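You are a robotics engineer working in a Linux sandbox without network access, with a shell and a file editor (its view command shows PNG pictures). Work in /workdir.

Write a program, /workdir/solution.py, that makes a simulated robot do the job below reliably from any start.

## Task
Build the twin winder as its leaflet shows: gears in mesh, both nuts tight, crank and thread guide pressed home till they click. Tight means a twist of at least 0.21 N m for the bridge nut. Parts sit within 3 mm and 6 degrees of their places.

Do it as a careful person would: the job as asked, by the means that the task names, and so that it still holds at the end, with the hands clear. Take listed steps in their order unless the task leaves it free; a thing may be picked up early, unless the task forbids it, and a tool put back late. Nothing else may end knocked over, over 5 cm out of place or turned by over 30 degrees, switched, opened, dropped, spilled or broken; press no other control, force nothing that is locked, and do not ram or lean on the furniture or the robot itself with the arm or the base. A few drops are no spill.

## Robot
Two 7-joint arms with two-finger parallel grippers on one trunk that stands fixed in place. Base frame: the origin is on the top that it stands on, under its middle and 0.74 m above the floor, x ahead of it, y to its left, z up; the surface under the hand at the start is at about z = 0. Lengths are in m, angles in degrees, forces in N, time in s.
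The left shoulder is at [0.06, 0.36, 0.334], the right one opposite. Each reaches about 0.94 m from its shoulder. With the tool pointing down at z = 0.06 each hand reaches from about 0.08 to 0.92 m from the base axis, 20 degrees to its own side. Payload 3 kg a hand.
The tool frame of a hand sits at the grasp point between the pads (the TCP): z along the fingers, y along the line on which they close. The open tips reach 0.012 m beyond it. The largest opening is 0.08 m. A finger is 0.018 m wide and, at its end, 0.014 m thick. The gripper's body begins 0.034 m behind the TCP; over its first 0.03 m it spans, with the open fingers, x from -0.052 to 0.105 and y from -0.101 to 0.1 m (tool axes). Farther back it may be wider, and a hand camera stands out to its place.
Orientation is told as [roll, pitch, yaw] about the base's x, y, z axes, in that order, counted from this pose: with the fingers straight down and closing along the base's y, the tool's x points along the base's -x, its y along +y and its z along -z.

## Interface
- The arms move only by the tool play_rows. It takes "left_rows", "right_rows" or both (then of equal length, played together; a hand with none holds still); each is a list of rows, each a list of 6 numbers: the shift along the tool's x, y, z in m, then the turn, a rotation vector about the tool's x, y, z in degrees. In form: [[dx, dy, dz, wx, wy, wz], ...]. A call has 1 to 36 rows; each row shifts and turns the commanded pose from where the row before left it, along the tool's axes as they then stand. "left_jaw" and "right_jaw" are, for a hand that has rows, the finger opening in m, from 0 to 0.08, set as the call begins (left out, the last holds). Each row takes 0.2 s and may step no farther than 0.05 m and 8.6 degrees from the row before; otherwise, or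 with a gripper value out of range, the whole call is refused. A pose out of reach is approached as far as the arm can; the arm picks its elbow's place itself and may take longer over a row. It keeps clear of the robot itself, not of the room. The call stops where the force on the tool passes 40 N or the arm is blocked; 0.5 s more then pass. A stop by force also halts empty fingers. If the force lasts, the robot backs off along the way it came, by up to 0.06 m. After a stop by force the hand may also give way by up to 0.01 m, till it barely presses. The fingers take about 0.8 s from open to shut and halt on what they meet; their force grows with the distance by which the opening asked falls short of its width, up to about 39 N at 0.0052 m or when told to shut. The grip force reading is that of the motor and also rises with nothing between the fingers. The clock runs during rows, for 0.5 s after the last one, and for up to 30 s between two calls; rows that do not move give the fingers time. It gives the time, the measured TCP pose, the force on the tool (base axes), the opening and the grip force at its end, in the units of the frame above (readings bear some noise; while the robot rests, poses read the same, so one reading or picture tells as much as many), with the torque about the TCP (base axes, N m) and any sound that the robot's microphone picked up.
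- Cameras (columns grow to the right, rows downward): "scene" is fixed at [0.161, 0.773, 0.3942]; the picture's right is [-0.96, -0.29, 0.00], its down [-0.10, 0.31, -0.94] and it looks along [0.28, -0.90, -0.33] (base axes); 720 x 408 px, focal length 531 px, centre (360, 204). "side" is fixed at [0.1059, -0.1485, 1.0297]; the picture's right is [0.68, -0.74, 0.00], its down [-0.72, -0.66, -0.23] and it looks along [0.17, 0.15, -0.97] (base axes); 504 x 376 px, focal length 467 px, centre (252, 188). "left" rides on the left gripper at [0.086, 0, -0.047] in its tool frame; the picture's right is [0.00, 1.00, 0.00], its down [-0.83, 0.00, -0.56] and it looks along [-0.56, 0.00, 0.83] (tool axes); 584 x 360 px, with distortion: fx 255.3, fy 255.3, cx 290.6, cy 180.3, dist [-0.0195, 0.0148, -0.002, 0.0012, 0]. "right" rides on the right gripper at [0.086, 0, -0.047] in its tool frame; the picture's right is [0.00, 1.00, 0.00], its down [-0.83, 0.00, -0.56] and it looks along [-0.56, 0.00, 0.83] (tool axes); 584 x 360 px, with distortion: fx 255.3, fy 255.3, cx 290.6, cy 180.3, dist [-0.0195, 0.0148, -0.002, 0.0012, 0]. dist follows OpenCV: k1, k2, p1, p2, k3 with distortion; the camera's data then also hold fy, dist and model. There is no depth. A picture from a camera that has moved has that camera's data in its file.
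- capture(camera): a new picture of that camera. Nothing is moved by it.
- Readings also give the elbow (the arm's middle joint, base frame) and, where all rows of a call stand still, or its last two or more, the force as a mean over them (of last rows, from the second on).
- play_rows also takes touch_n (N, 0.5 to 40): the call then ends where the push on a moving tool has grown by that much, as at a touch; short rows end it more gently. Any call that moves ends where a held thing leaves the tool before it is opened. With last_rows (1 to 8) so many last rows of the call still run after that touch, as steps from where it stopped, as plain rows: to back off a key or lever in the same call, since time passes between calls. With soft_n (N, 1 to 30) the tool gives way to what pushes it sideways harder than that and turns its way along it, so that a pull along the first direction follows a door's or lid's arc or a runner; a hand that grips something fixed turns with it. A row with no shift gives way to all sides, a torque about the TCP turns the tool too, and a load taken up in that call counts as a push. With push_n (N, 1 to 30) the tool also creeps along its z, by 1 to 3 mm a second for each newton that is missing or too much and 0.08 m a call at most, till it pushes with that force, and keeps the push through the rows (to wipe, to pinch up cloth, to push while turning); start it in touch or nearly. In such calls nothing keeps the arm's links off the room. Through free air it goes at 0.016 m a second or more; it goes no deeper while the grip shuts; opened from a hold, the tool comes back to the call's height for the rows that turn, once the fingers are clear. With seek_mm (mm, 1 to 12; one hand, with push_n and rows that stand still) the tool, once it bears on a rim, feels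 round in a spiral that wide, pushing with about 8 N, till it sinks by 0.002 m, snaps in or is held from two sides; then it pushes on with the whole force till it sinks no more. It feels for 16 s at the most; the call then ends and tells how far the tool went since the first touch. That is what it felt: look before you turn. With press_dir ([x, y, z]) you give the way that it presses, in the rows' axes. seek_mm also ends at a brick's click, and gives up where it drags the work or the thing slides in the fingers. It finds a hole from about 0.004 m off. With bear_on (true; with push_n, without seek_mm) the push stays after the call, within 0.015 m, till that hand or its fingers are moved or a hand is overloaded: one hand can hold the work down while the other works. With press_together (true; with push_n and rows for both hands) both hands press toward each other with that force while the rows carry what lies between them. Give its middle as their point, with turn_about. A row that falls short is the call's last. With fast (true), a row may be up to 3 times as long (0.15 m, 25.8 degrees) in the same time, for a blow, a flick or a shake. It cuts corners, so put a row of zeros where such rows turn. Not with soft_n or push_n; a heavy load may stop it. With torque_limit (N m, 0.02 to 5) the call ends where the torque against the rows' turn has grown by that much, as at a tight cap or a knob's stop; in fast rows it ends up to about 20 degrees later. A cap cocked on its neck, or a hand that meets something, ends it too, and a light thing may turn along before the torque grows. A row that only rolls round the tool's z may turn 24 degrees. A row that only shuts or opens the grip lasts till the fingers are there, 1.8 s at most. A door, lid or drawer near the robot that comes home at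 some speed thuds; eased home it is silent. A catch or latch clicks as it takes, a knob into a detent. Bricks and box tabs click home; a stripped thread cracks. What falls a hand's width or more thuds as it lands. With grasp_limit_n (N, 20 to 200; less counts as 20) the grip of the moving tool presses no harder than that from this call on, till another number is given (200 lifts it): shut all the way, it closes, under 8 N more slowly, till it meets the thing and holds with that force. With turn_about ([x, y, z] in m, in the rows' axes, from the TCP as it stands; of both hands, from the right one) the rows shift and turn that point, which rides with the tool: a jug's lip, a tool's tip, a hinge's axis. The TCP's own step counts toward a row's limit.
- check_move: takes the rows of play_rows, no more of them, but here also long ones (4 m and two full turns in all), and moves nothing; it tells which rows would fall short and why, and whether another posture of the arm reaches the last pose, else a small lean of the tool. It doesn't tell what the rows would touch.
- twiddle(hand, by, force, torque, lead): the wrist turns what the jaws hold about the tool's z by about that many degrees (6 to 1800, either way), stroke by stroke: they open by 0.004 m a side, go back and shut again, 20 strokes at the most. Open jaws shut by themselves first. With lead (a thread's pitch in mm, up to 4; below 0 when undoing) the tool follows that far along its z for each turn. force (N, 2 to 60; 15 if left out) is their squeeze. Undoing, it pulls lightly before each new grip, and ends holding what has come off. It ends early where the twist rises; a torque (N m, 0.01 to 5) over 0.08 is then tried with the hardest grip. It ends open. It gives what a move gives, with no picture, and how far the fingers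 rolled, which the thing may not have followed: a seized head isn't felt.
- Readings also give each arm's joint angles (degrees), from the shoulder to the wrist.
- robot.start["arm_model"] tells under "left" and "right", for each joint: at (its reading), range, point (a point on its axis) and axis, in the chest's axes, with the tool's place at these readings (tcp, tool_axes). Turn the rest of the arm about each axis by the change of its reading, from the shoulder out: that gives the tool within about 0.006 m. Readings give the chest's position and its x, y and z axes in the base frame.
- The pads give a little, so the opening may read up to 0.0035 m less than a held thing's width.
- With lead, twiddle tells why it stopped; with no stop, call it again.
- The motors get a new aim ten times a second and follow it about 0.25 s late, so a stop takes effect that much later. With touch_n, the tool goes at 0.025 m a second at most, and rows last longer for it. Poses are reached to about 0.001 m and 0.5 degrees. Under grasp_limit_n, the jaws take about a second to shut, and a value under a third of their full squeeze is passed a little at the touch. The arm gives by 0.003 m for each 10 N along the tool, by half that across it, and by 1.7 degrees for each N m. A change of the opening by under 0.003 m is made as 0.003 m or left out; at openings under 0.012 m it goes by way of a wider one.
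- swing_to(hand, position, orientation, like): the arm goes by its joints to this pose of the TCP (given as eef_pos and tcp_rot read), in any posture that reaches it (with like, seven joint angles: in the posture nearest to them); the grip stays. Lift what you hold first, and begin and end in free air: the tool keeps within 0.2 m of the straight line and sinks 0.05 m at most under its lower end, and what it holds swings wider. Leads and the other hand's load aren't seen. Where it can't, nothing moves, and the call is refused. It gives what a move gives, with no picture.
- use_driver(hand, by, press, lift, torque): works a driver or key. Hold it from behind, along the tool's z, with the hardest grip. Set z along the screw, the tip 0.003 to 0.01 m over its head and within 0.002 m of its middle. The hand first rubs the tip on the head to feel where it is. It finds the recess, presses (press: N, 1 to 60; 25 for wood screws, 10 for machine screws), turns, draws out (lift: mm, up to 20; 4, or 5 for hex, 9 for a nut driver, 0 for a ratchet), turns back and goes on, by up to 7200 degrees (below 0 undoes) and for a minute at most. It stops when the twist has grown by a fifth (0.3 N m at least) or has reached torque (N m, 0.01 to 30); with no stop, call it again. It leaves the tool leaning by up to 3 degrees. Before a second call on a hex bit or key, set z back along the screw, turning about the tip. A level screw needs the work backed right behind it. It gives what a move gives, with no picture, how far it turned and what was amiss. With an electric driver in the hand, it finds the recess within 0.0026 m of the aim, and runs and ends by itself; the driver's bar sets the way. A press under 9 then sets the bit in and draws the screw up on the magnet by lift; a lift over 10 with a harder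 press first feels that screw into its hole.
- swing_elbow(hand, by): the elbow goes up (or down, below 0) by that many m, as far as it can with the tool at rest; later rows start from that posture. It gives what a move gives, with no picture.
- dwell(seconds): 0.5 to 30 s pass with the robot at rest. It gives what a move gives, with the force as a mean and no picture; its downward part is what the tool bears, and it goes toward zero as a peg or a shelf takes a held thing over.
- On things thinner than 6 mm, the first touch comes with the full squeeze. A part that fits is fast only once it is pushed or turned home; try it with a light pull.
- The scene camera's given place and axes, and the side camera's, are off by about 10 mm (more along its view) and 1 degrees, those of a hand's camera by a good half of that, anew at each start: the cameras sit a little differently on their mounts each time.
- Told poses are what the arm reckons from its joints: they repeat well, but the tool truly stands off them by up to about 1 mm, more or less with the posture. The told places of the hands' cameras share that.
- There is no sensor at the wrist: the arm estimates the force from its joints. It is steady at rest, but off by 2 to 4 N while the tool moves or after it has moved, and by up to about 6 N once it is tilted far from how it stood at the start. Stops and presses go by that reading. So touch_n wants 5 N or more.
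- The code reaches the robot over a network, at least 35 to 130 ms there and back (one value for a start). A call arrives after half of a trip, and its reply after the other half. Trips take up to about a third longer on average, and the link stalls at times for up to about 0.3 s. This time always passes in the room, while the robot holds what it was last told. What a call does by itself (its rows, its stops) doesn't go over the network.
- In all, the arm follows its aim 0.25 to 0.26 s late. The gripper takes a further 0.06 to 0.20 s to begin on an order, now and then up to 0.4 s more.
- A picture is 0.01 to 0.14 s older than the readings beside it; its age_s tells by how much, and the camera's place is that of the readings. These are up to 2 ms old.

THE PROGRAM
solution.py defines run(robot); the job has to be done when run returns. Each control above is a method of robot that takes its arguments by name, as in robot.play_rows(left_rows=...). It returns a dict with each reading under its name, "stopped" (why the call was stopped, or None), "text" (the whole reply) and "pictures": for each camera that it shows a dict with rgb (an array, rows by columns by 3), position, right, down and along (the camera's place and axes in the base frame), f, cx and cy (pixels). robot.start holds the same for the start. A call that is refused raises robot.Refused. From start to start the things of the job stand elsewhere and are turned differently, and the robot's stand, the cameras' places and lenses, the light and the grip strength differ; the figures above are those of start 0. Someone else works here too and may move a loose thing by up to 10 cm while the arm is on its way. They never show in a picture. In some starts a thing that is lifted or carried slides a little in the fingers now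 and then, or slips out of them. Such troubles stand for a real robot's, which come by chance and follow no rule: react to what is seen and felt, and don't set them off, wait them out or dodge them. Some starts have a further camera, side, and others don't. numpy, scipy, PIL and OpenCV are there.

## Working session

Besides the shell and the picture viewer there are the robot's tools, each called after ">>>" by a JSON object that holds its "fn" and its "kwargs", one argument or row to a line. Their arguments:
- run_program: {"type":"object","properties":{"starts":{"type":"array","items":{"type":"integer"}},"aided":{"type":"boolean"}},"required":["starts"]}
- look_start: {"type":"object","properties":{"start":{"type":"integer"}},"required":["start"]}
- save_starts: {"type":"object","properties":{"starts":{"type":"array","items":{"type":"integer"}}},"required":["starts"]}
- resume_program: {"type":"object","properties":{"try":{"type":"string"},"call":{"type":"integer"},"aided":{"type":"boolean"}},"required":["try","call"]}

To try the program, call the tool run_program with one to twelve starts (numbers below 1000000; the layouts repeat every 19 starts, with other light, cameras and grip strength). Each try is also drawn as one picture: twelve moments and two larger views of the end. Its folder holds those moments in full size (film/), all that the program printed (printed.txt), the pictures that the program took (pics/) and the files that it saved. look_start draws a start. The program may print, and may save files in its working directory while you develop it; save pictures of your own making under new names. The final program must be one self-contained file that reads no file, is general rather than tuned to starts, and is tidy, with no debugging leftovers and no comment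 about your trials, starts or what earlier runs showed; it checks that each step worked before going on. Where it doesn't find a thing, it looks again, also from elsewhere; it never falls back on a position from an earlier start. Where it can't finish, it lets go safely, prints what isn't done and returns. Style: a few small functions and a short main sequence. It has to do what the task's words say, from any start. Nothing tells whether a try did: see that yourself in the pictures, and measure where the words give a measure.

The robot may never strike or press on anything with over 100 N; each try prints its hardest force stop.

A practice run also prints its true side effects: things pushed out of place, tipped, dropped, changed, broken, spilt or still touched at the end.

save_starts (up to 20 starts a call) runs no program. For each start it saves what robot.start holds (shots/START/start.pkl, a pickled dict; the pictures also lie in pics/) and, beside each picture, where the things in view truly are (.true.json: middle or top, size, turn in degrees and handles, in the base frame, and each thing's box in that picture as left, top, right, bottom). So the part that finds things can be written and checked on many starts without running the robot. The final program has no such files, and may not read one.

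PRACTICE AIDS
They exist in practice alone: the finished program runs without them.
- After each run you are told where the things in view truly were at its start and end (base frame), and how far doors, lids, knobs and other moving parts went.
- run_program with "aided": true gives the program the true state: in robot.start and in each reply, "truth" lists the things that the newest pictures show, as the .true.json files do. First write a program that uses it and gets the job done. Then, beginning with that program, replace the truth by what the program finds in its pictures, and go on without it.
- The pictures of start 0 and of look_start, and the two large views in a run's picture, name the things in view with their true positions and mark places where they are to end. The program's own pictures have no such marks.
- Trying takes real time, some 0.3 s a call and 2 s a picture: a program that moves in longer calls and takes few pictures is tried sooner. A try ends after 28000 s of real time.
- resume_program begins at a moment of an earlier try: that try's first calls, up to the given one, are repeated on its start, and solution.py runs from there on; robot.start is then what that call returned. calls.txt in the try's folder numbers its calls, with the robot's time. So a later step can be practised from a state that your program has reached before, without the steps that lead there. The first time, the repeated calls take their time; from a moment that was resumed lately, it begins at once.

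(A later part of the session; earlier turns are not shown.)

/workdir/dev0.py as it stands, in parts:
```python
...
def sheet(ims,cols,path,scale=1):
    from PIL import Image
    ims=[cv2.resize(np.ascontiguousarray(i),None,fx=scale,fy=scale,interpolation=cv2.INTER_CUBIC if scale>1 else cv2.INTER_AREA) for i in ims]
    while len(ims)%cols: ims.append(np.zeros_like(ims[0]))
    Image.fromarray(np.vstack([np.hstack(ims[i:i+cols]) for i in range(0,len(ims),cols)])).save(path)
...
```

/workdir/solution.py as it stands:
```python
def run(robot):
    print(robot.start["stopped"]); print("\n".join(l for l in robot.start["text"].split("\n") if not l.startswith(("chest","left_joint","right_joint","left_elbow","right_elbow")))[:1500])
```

```bash
cd /workdir && grep -r -h -o "stops so far[^|]*" runs/*/printed.txt runs/*/log.txt 2>/dev/null | sort | uniq -c | head; grep -H -E "passed its limit" runs/0[2-7]*/log.txt | sed -E 's/\(the readings.*//' | cut -c1-220
```

```text
     48 stops so far: 1, the hardest at 40 N
      6 stops so far: 1, the hardest at 40 N 
      1 stops so far: 1, the hardest at 62 N 
      2 stops so far: 1, the hardest at 65 N
      1 stops so far: 1, the hardest at 65 N 
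      1 stops so far: 1, the hardest at 76 N
      1 stops so far: 2, the hardest at 44 N 
runs/022_start0/log.txt:    #60 t117.7 w323 play_ r {'touch_n': 28} [318.7  -9.   45.1] F [-1.4, -0.1, 3.2] gap 0.0 | STOP 10: the force on the tool passed its limit at 40 N 
runs/022_start15/log.txt:    #116 t245.2 w540 play_ r {'touch_n': 35} [318.5 -39.2  52.3] F [-1.0, 1.4, 2.3] gap 0.0 | STOP 11: the force on the tool passed its limit at 46 N 
runs/022_start16/log.txt:    #239 t474.1 w833 play_ r {'right_jaw': 0.032} [ 665.5 -407.3  132.9] F [-2.9, -0.7, 2.0] gap 31.7 | STOP 4: the force on the tool passed its limit at 54 N 
runs/022_start16/log.txt:    #330 t639.1 w974 play_ r {'right_jaw': 0.032} [ 666.4 -398.3   87.8] F [-1.8, 0.1, 0.2] gap 32.0 | STOP 4: the force on the tool passed its limit at 160 N 
runs/022_start17/log.txt:    #2 t5.0 w5 swing r  [ 333.7 -852.9  267.8] F [0.9, -0.3, -2.5] gap 79.9 the right wrist leant on something, up to 28 N | | stopped (right hand): the force on the tool passed its limit at 88 N
runs/022_start18/log.txt:    #347 t981.4 w2064 play_ r  [344.2 -13.  220.1] F [1.8, -2.5, -1.3] gap 60.1 | STOP 3: the force on the tool passed its limit at 53 N 
runs/022_start18/log.txt:    #348 t982.5 w2066 swing r  [350.7 -23.  220. ] F [2.5, 1.8, -0.4] gap 60.5 | stopped (left hand): the force on the tool passed its limit at 50 N 
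runs/022_start18/log.txt:    #349 t983.6 w2067 swing r  [360.  -28.8 221.9] F [5.0, 0.4, -0.7] gap 60.5 | stopped (left hand): the force on the tool passed its limit at 49 N 
runs/022_start18/log.txt:    #350 t984.7 w2069 swing r  [366.1 -36.1 222.5] F [3.2, 2.5, -1.8] gap 60.5 | stopped (left hand): the force on the tool passed its limit at 49 N 
runs/022_start18/log.txt:    #351 t986.1 w2071 swing r  [388.5 -38.2 225.8] F [3.2, 1.4, -1.8] gap 60.5 | stopped (right hand): the force on the tool passed its limit at 45 N 
runs/022_start18/log.txt:    #352 t987.3 w2072 play_ r  [397.6 -46.9 235.8] F [2.6, 2.0, -1.6] gap 60.5 | STOP 4: the force on the tool passed its limit at 55 N 
runs/022_start18/log.txt:    #354 t989.3 w2075 swing r  [404.9 -55.9 238.3] F [3.2, 2.2, -1.7] gap 60.5 | stopped (left hand): the force on the tool passed its limit at 61 N 
runs/022_start18/log.txt:    #355 t990.3 w2076 swing r  [411.3 -60.6 239.6] F [2.4, 1.5, -0.5] gap 60.1 | stopped (left hand): the force on the tool passed its limit at 49 N 
runs/022_start18/log.txt:    #356 t991.5 w2077 swing r  [416.  -68.1 240.3] F [1.7, 1.9, -0.8] gap 60.5 | stopped (left hand): the force on the tool passed its limit at 48 N 
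runs/022_start18/log.txt:    #357 t992.8 w2079 play_ r  [434.  -68.4 243.3] F [2.5, 2.9, -1.4] gap 60.5 heard: thud, thud | | STOP 4: the force on the tool passed its limit at 53 N 
runs/022_start18/log.txt:    #358 t994.0 w2080 play_ r  [444.5 -75.2 257.1] F [1.3, 1.8, -1.4] gap 60.5 | STOP 4: the force on the tool passed its limit at 55 N 
runs/022_start18/log.txt:    #359 t995.6 w2082 play_ l  [457.5 -51.4 270.4] F [-1.1, -0.5, 0.0] gap 17.6 | STOP 6: the force on the tool passed its limit at 47 N 
runs/022_start18/log.txt:    #360 t997.0 w2083 play_ r  [471.2 -91.1 280.8] F [0.7, 1.4, -0.4] gap 60.5 | STOP 4: the force on the tool passed its limit at 53 N 
runs/022_start18/log.txt:    #362 t999.0 w2085 swing r  [ 475.2 -101.4  280.8] F [3.5, 3.2, -1.7] gap 61.9 | stopped (left hand): the force on the tool passed its limit at 58 N 
runs/022_start18/log.txt:    #363 t1000.0 w2085 swing r  [ 482.5 -109.5  280.2] F [1.2, 2.7, -0.6] gap 61.9 | stopped (left hand): the force on the tool passed its limit at 58 N 
runs/022_start18/log.txt:    #364 t1001.1 w2086 swing r  [ 486.7 -117.7  280.4] F [2.7, 5.9, -1.9] gap 61.9 | stopped (left hand): the force on the tool passed its limit at 46 N 
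runs/022_start18/log.txt:    #365 t1002.2 w2087 swing r  [ 500.5 -117.8  280.6] F [0.6, 4.4, -1.5] gap 61.9 | stopped (left hand): the force on the tool passed its limit at 55 N 
runs/022_start18/log.txt:    #366 t1003.4 w2088 play_ r  [ 510.6 -122.   297.5] F [2.2, 0.9, -3.8] gap 61.6 | STOP 4: the force on the tool passed its limit at 54 N 
runs/022_start18/log.txt:    #368 t1006.0 w2091 play_ r  [ 518.2 -144.3  303.4] F [8.8, -6.9, -2.2] gap 60.5 | STOP 3: the force on the tool passed its limit at 63 N 
runs/022_start18/log.txt:    #369 t1007.0 w2092 swing r  [ 516. -154.  308.] F [4.4, 4.2, -1.7] gap 67.7 | stopped (right hand): the force on the tool passed its limit at 49 N 
runs/022_start18/log.txt:    #370 t1008.3 w2093 play_ r  [ 525.1 -157.3  325.6] F [1.8, 1.1, -3.2] gap 67.3 | STOP 4: the force on the tool passed its limit at 54 N 
runs/022_start18/log.txt:    #371 t1009.8 w2094 play_ l  [ 533.  -133.9  331.4] F [-3.6, 0.6, 0.9] gap 17.6 | STOP 5: the force on the tool passed its limit at 47 N 
runs/022_start18/log.txt:    #372 t1011.3 w2096 play_ r  [ 548.9 -174.3  352.4] F [1.2, 1.5, -2.8] gap 67.3 | STOP 4: the force on the tool passed its limit at 55 N 
runs/022_start18/log.txt:    #374 t1013.3 w2098 swing r  [ 550.7 -186.3  349.5] F [-0.1, 2.9, -3.1] gap 67.7 | stopped (left hand): the force on the tool passed its limit at 63 N 
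runs/022_start18/log.txt:    #375 t1014.3 w2099 swing r  [ 554.3 -193.7  346.8] F [2.9, 1.6, -0.6] gap 67.3 | stopped (left hand): the force on the tool passed its limit at 50 N 
runs/022_start18/log.txt:    #376 t1015.5 w2100 swing r  [ 555.9 -202.7  345.9] F [3.5, 3.4, -3.1] gap 67.7 | stopped (left hand): the force on the tool passed its limit at 46 N 
runs/022_start18/log.txt:    #377 t1016.8 w2101 play_ r  [ 567.8 -201.   340.4] F [2.7, 2.2, -3.1] gap 67.7 | STOP 4: the force on the tool passed its limit at 50 N 
runs/022_start18/log.txt:    #378 t1018.0 w2102 play_ r  [ 578.  -204.2  360.1] F [1.5, 4.0, 0.3] gap 70.6 | STOP 4: the force on the tool passed its limit at 52 N 
runs/022_start18/log.txt:    #380 t1020.4 w2105 play_ r  [ 578.2 -224.2  367.2] F [-0.4, 5.9, -2.2] gap 72.4 | STOP 3: the force on the tool passed its limit at 57 N 
runs/022_start18/log.txt:    #381 t1021.6 w2106 swing r  [ 582.3 -229.1  364. ] F [3.8, 0.2, -3.4] gap 76.0 | stopped (right hand): the force on the tool passed its limit at 48 N 
runs/022_start18/log.txt:    #382 t1022.8 w2107 play_ r  [ 591.7 -231.1  382.9] F [3.5, 0.8, -1.2] gap 76.7 | STOP 4: the force on the tool passed its limit at 51 N 
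runs/022_start18/log.txt:    #383 t1024.2 w2108 play_ l  [ 597.1 -203.7  385.7] F [-2.3, 1.6, -0.7] gap 17.6 | STOP 5: the force on the tool passed its limit at 51 N 
runs/022_start2/log.txt:    #262 t859.0 w2132 play_ l {'touch_n': 31} [378.1  54.3  81.3] F [0.5, 3.1, 2.9] gap 0.0 heard: snap | | STOP 12: the force on the tool passed its limit at 47 N 
runs/025_start11/log.txt:    #108 t211.1 w428 play_ r {'touch_n': 28} [267.5 -89.8  45.3] F [0.8, 0.6, 1.9] gap 0.0 | STOP 13: the force on the tool passed its limit at 40 N 
runs/025_start16/log.txt:    #93 t181.7 w479 play_ l {'touch_n': 28} [268.5 -18.3  45.5] F [-0.1, 1.0, 0.3] gap 0.0 | STOP 15: the force on the tool passed its limit at 40 N 
runs/025_start18/log.txt:    #114 t227.8 w540 play_ r {'touch_n': 28} [318.2 -68.2  45.6] F [1.5, 1.1, -1.3] gap 0.0 | STOP 18: the force on the tool passed its limit at 47 N 
runs/025_start5/log.txt:    #143 t288.7 w662 play_ l {'touch_n': 28} [ 268.8 -110.5   46. ] F [0.1, 0.0, 0.9] gap 0.0 | STOP 19: the force on the tool passed its limit at 40 N 
runs/026_start26/log.txt:    #216 t422.9 w984 play_ r {'touch_n': 9} [145.6 225.4  54.9] F [0.5, 0.1, -3.5] gap 21.6 | STOP 9: the force on the tool passed its limit at 95 N 
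runs/026_start28/log.txt:    #130 t247.0 w491 play_ r {'touch_n': 28} [319.1  -9.8  45.3] F [-0.6, 0.6, 0.4] gap 0.3 | STOP 13: the force on the tool passed its limit at 40 N 
runs/026_start33/log.txt:    #356 t1269.2 w3736 play_ l {'touch_n': 8} [317.8  80.1  91.2] F [-1.6, -1.2, -0.9] gap 13.0 | STOP 18: the force on the tool passed its limit at 40 N 
runs/026_start37/log.txt:    #467 t1217.1 w3058 play_ l {'touch_n': 5} [336.6 191.5  61.9] F [-1.0, 0.5, -1.1] gap 16.8 | STOP 17: the force on the tool passed its limit at 40 N 
runs/034_start39/log.txt:    #333 t821.1 w2057 twidd l {'by': 480, 'force': 40, 'lead': 1.25, 'torque': 0.26} [267.2  30.5  85.3] F [-1.8, 2.9, 1.8] gap 28.1 | stopped: the force on the tool passed its limit at 49 N 
runs/034_start39/log.txt:    #335 t823.3 w2064 twidd l {'by': 480, 'force': 40, 'lead': 1.25, 'torque': 0.26} [267.3  30.7  85.2] F [-0.2, 2.7, -0.2] gap 28.1 | stopped: the force on the tool passed its limit at 40 N 
runs/034_start39/log.txt:    #337 t825.7 w2072 twidd l {'by': 480, 'force': 40, 'lead': 1.25, 'torque': 0.26} [267.2  30.2  85.2] F [0.6, 2.6, -0.2] gap 28.1 | stopped: the force on the tool passed its limit at 45 N 
runs/034_start39/log.txt:    #339 t827.9 w2079 twidd l {'by': 480, 'force': 40, 'lead': 1.25, 'torque': 0.26} [267.3  30.3  85.1] F [0.0, 2.4, 0.5] gap 28.1 | stopped: the force on the tool passed its limit at 40 N 
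runs/034_start39/log.txt:    #341 t830.4 w2086 twidd l {'by': 480, 'force': 40, 'lead': 1.25, 'torque': 0.26} [266.9  30.7  85.2] F [0.3, 1.2, -0.6] gap 28.1 | stopped: the force on the tool passed its limit at 46 N 
runs/034_start39/log.txt:    #343 t832.8 w2094 twidd l {'by': 480, 'force': 40, 'lead': 1.25, 'torque': 0.26} [266.9  30.3  85.1] F [0.4, 1.2, -0.7] gap 28.1 | stopped: the force on the tool passed its limit at 82 N 
runs/034_start39/log.txt:    #345 t835.1 w2101 twidd l {'by': 480, 'force': 40, 'lead': 1.25, 'torque': 0.26} [266.7  30.4  85.4] F [0.2, 1.8, -0.7] gap 28.1 | stopped: the force on the tool passed its limit at 40 N 
runs/034_start40/log.txt:    #91 t189.4 w687 play_ r {'touch_n': 28} [317.9 -69.   45.5] F [1.8, 0.5, 1.3] gap 0.0 | STOP 18: the force on the tool passed its limit at 78 N 
runs/034_start46/log.txt:    #449 t987.2 w2123 twidd l {'by': 480, 'force': 40, 'lead': 1.25, 'torque': 0.26} [317.9  81.2  85.7] F [1.4, -0.1, -0.8] gap 28.1 | stopped: the force on the tool passed its limit at 61 N 
runs/034_start46/log.txt:    #451 t989.5 w2130 twidd l {'by': 480, 'force': 40, 'lead': 1.25, 'torque': 0.26} [317.4  80.   85.7] F [1.0, 0.4, 3.0] gap 28.1 | stopped: the force on the tool passed its limit at 60 N 
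runs/034_start46/log.txt:    #453 t991.8 w2136 twidd l {'by': 480, 'force': 40, 'lead': 1.25, 'torque': 0.26} [317.2  79.9  85.6] F [1.5, -0.9, -0.6] gap 28.1 | stopped: the force on the tool passed its limit at 58 N 
runs/034_start46/log.txt:    #455 t994.0 w2143 twidd l {'by': 480, 'force': 40, 'lead': 1.25, 'torque': 0.26} [317.6  80.8  85.4] F [-0.1, -0.8, 0.9] gap 28.1 | stopped: the force on the tool passed its limit at 57 N 
runs/034_start47/log.txt:    #91 t179.2 w535 play_ r {'touch_n': 28} [317.9 -70.4  45.3] F [-0.8, -0.5, 0.6] gap 0.3 | STOP 17: the force on the tool passed its limit at 48 N 
runs/034_start49/log.txt:    #418 t972.1 w2132 twidd l {'by': 480, 'force': 40, 'lead': 1.25, 'torque': 0.26} [267.2  30.6  85.3] F [-1.3, 1.3, 3.2] gap 28.3 | stopped: the force on the tool passed its limit at 50 N 
runs/044_start67/log.txt:    #95 t191.4 w479 play_ r {'touch_n': 19} [317.8 -70.   45.1] F [0.8, -0.2, 0.3] gap 0.0 | STOP 13: the force on the tool passed its limit at 65 N 
runs/044_start68/log.txt:    #488 t1316.1 w2575 play_ l {'touch_n': 31} [329.1   4.   81.5] F [-0.3, 0.4, 1.0] gap 4.4 heard: snap | | STOP 21: the force on the tool passed its limit at 55 N 
runs/048_start73/log.txt:    #194 t377.8 w788 play_ r {'touch_n': 6} [268.2 -16.7  39.3] F [-0.1, -1.4, 0.9] gap 14.7 | STOP 8: the force on the tool passed its limit at 40 N 
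runs/048_start73/log.txt:    #383 t885.6 w1676 twidd l {'by': 480, 'force': 40, 'lead': 1.25, 'torque': 0.26} [267.8  32.2  85.4] F [0.3, 3.1, 3.3] gap 28.2 | stopped: the force on the tool passed its limit at 45 N 
runs/048_start75/log.txt:    #521 t1379.8 w2908 play_ l {'touch_n': 12} [ 378.  -170.1   84.6] F [-2.2, 0.0, 0.9] gap 12.6 | STOP 15: the force on the tool passed its limit at 40 N 
runs/048_start77/log.txt:    #483 t1233.4 w2604 play_ l {'touch_n': 31} [328.    4.1  81.8] F [0.4, 0.9, 0.7] gap 0.0 heard: snap | | STOP 19: the force on the tool passed its limit at 49 N 
runs/050_start92/log.txt:    #304 t730.5 w1444 twidd l {'by': 480, 'force': 40, 'lead': 1.25, 'torque': 0.26} [266.8  30.   86.5] F [-0.4, -0.3, 0.3] gap 28.2 | stopped: the force on the tool passed its limit at 55 N 
runs/050_start93/log.txt:    #536 t1401.6 w2666 play_ l  [268.2 -20.2  92.9] F [0.3, 1.1, 0.8] gap 12.9 | STOP 2: the force on the tool passed its limit at 40 N 
runs/050_start98/log.txt:    #92 t192.6 w417 play_ r {'touch_n': 12} [318.1 -70.4  45.2] F [-0.1, 0.1, 0.8] gap 0.0 | STOP 12: the force on the tool passed its limit at 40 N 
runs/052_start105/log.txt:    #115 t243.3 w306 play_ r {'touch_n': 12} [318.4 -40.9  45.3] F [-3.3, -1.5, 0.7] gap 0.3 | STOP 13: the force on the tool passed its limit at 40 N 
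runs/053_start119/log.txt:    #123 t253.9 w604 play_ l {'touch_n': 9} [248.5 100.5  36.1] F [-0.2, 0.4, -0.1] gap 30.1 | STOP 8: the force on the tool passed its limit at 40 N 
runs/053_start146/log.txt:    #500 t1305.4 w2718 play_ r {'touch_n': 31} [328.3 105.5  81.6] F [-1.0, -3.0, 3.0] gap 0.0 heard: snap | | STOP 17: the force on the tool passed its limit at 40 N 
runs/066_start147/log.txt:    #194 t682.9 w653 play_ l {'touch_n': 9} [391.9 189.6  37.8] F [0.1, -0.5, -0.3] gap 24.7 | STOP 7: the force on the tool passed its limit at 40 N 
```

>>> {"fn": "resume_program", "kwargs": {
  "try": "071_start164",
  "call": 428
}}

```text
start 164: the program ran to its end; ended at 1002 s after 0 calls; force stops 1, the hardest at 42 N; side effects: tw guide is still touched; picture: runs/075_start164/film.png
truly, at the start (base frame, m): brass bush middle [0.229, 0.293, 0.018], turned 7.0 degrees; brass bush middle [0.296, 0.189, 0.018], turned -73.0 degrees; brass bush middle [0.424, 0.185, 0.018], turned -113.0 degrees; brass bush middle [0.477, 0.187, 0.018], turned -151.0 degrees; big gear middle [0.292, 0.279, 0.049], turned 16.0 degrees; spindle gear middle [0.387, 0.313, 0.042], turned -75.0 degrees; idler gear middle [0.195, 0.14, 0.034], turned -39.0 degrees; spindle gear middle [0.442, 0.308, 0.042], turned 118.0 degrees; bridge bar middle [0.465, -0.02, 0.023], turned -90.0 degrees; spacer tube middle [0.176, -0.246, 0.016], turned 178.0 degrees; red thread bobbin middle [0.295, -0.25, 0.016], turned -90.0 degrees; red thread reel middle [0.29, -0.423, 0.015], turned -176.0 degrees; spacer tube middle [0.345, -0.228, 0.025], turned 117.0 degrees; green thread bobbin middle [0.138, -0.138, 0.007], turned 0.0 degrees; green thread reel middle [0.289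, -0.332, 0.033], turned -53.0 degrees; bridge nut middle [0.36, -0.185, 0.016], turned -90.0 degrees
truly, at the end (base frame, m): big gear middle [0.318, 0.033, 0.059], turned -24.0 degrees; spindle gear middle [0.317, -0.07, 0.052], turned 0.0 degrees; idler gear middle [0.318, -0.04, 0.044], turned -61.0 degrees; spindle gear middle [0.318, -0.01, 0.052], turned -119.0 degrees; bridge bar middle [0.317, -0.02, 0.061], turned -90.0 degrees; spacer tube middle [0.318, 0.081, 0.041], turned 74.0 degrees; red thread reel middle [0.29, -0.423, 0.015], turned -176.0 degrees; green thread bobbin middle [0.138, -0.138, 0.007], turned 0.0 degrees; bridge nut middle [0.46, -0.204, 0.016], turned 54.0 degrees; crank middle [0.403, -0.398, 0.01], turned 29.0 degrees; thread guide middle [0.378, 0.056, 0.042], turned 38.0 degrees; twin winder work board middle [0.345, -0.02, 0.013], turned -90.0 degrees; winder base middle [0.34, -0.019, 0.043], turned -90.0 degrees; twin winder leaflet middle [0.613, -0.02, 0.133], turned -90.0 degrees; green shorts middle [0.373, 0.523, 0.029], its own corners (two of the hem, then the upper outer ends) [[0.325, 0.532, 0.001], [0.331, 0.42, 0.001], [0.446, 0.401, 0.005], [0.471, 0.539, 0.003]], the middle of its top edge [0.397, 0.442, 0.001], 19% lying open
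stopped in row 22 (right hand): the force on the tool changed by as much as was asked; the commanded pose now lies on the row's line, as far along as the tool got
time: 1002.3
left_eef_pos: [0.2101, 0.7705, 0.2315]
left_tcp_rot: [0.0, 5.0, 70.2]
left_force: [0.1, -0.7, -0.6]
left_wrist_torque: [0.12, 0.21, 0.04]
left_finger_gap: 0.0167
left_gripper_force: 0.0
right_eef_pos: [0.3787, 0.0547, 0.0815]
right_tcp_rot: [0.1, 0.1, 44.9]
right_force: [0.6, -0.4, 3.0]
right_wrist_torque: [-0.04, -0.17, 0.12]
right_finger_gap: 0.0
right_gripper_force: 29.8
right joints allow a turn about the tool's z of: [150.0, -260.0]
heard: snap
stops so far: 1, the hardest at 42 N
stopped in row 22 (right hand): the force on the tool changed by as much as was asked; the commanded pose now lies on the row's line, as far along as the tool got
```

```bash
cd /workdir && ./mk && cmp solution.py sol_071.py; python - <<'E'
import cv2,glob,numpy as np
a=[cv2.imread(sorted(glob.glob(f'/workdir/runs/{r}/film/*.png'))[i]) for r,i in (('071_start164',0),('071_start164',-1),('075_start164',-1))]
a=[cv2.resize(x[110:408,60:560],None,fx=1.9,fy=1.9,interpolation=cv2.INTER_CUBIC) for x in a]
cv2.imwrite('/tmp/sheet.png',np.vstack([np.hstack(a[:2]),np.hstack([a[2],a[2]*0])]))
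E
```

```text
1782 lines; over 120 columns: 0
```

View /tmp/sheet.png

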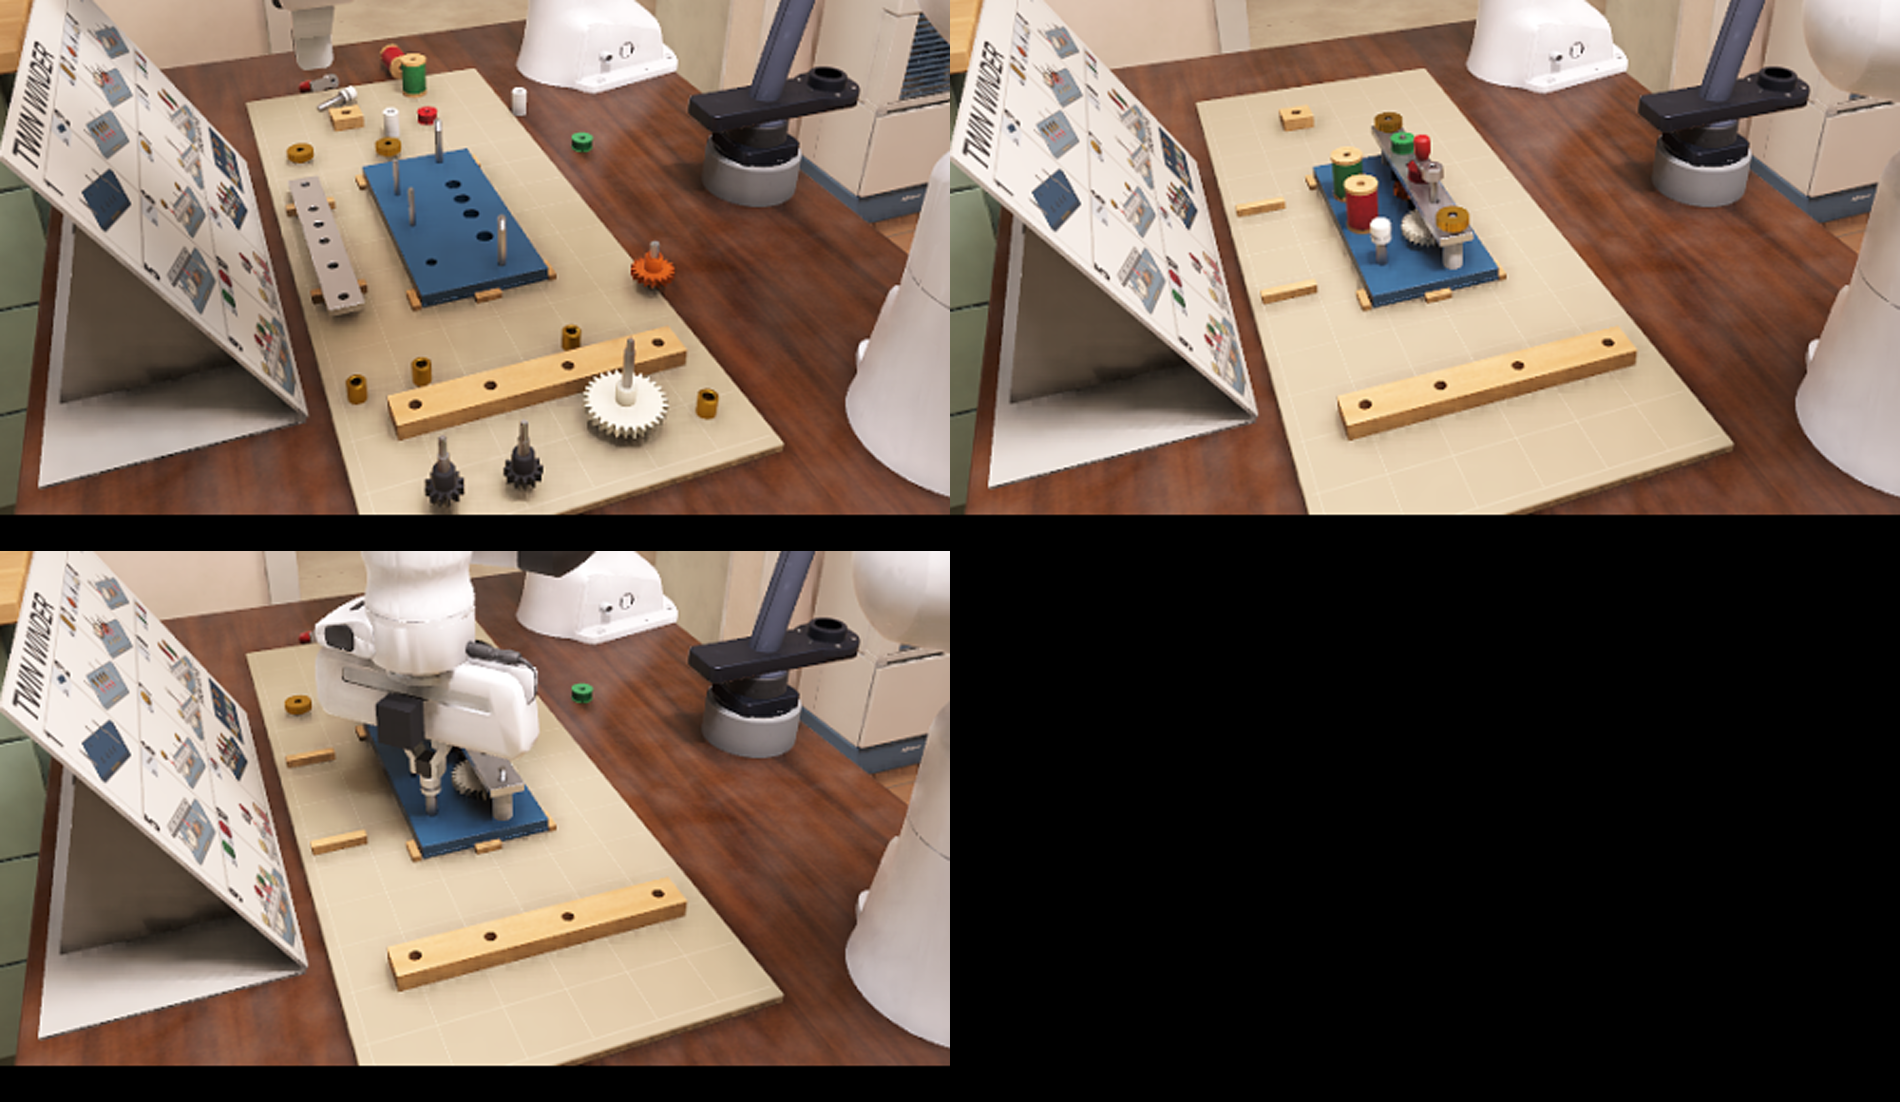

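```bash
cd /workdir && grep -h " twidd " runs/0[4-7]*/log.txt | grep -o -E "stopped[^|]*" | sed -E 's/[0-9.]+/N/g' | sort | uniq -c; python - <<'E'
import glob
for d in sorted(glob.glob('/workdir/runs/071_start*')):
    L=[l.split() for l in open(d+'/calls.txt')]; T=[float(l[1]) for l in L]; o=[]
    for i,l in enumerate(L):
        if l[3]=='twiddle' and not any(x[3]=='twiddle' for x in L[i+1:i+4]):
            j=i; s=[]
            while L[j][3]!='swing_to': s.append(f'{T[j]-T[j-1]:.1f}'); j+=1
            o.append(' '.join(s))
    print(d[-3:],' || '.join(o))
E
grep -h -A5 " twidd .*stopped" runs/05*/log.txt | grep -B3 -A1 torque_limit | cut -c1-260 | head -40
```

```text
      1 stopped: it turns too hard, or the strokes slip, at about N N m -N
      2 stopped: the force on the tool passed its limit at N N (the readings are from after the stop)
    116 stopped: the twist at the wrist rose to the torque asked for -N
      3 stopped: the twist at the wrist rose to the torque asked for N
153 34.9 2.2 1.6 6.5 1.8 1.6 || 26.5 2.1 1.4 6.5 1.8 1.5
154 26.9 2.2 1.4 6.6 1.9 1.6 || 27.6 2.3 1.4 6.6 1.4 1.7
155 27.2 2.1 1.4 6.5 1.8 1.6 || 26.5 2.2 1.6 6.5 1.4 1.5
156 34.7 2.2 1.6 6.5 1.6 1.5 || 26.5 2.1 1.4 6.6 1.3 1.6
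157 26.6 2.3 1.4 6.6 1.5 1.6 || 26.5 2.3 1.4 6.7 1.8 1.6
158 27.4 2.2 1.6 6.5 1.8 1.6 || 27.5 2.2 1.6 6.5 1.8 1.6
159 35.8 2.2 1.4 6.6 1.5 1.6 || 26.4 2.2 1.5 6.6 1.4 1.5
160 34.8 2.2 1.6 6.7 1.4 1.6 || 27.4 2.3 1.4 7.4 2.2 1.6
161 35.0 2.2 1.6 6.6 1.4 1.5 || 26.7 2.1 1.4 6.6 1.5 1.6
162 27.6 2.2 1.3 6.6 1.3 1.7 || 26.7 2.2 1.3 6.6 1.4 1.5
163 35.0 2.2 1.4 6.6 1.7 1.6 || 26.4 2.2 1.5 6.6 1.4 1.5
164 12.6 2.2 1.5 1.6 6.2 1.9 1.7 || 27.9 2.3 1.4 6.6 1.5 1.6
    #304 t730.5 w1444 twidd l {'by': 480, 'force': 40, 'lead': 1.25, 'torque': 0.26} [266.8  30.   86.5] F [-0.4, -0.3, 0.3] gap 28.2 | stopped: the force on the tool passed its limit at 55 N (the readings are from after the stop)| fingers rolled: 0.0 | stroke
    #305 t732.7 w1448 play_ l {'left_jaw': 0.038} [266.9  29.2  82.7] F [1.2, 0.6, 0.2] gap 38.2 
    #306 t734.1 w1454 play_ l {'left_jaw': 0.0} [267.7  29.9  82.9] F [2.5, -0.3, 0.3] gap 28.5 
    #307 t743.1 w1505 play_ l {'torque_limit': 0.26} [267.2  30.2  82.7] F [0.3, 4.0, -0.6] gap 28.5 
    #308 t743.9 w1510 play_ l  [267.2  30.2  82.7] F [0.1, 4.6, -0.5] gap 28.5 
```

```bash
cd /workdir && ./mk && cmp solution.py sol_071.py && echo same
```

```text
1782 lines; over 120 columns: 0
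same
```

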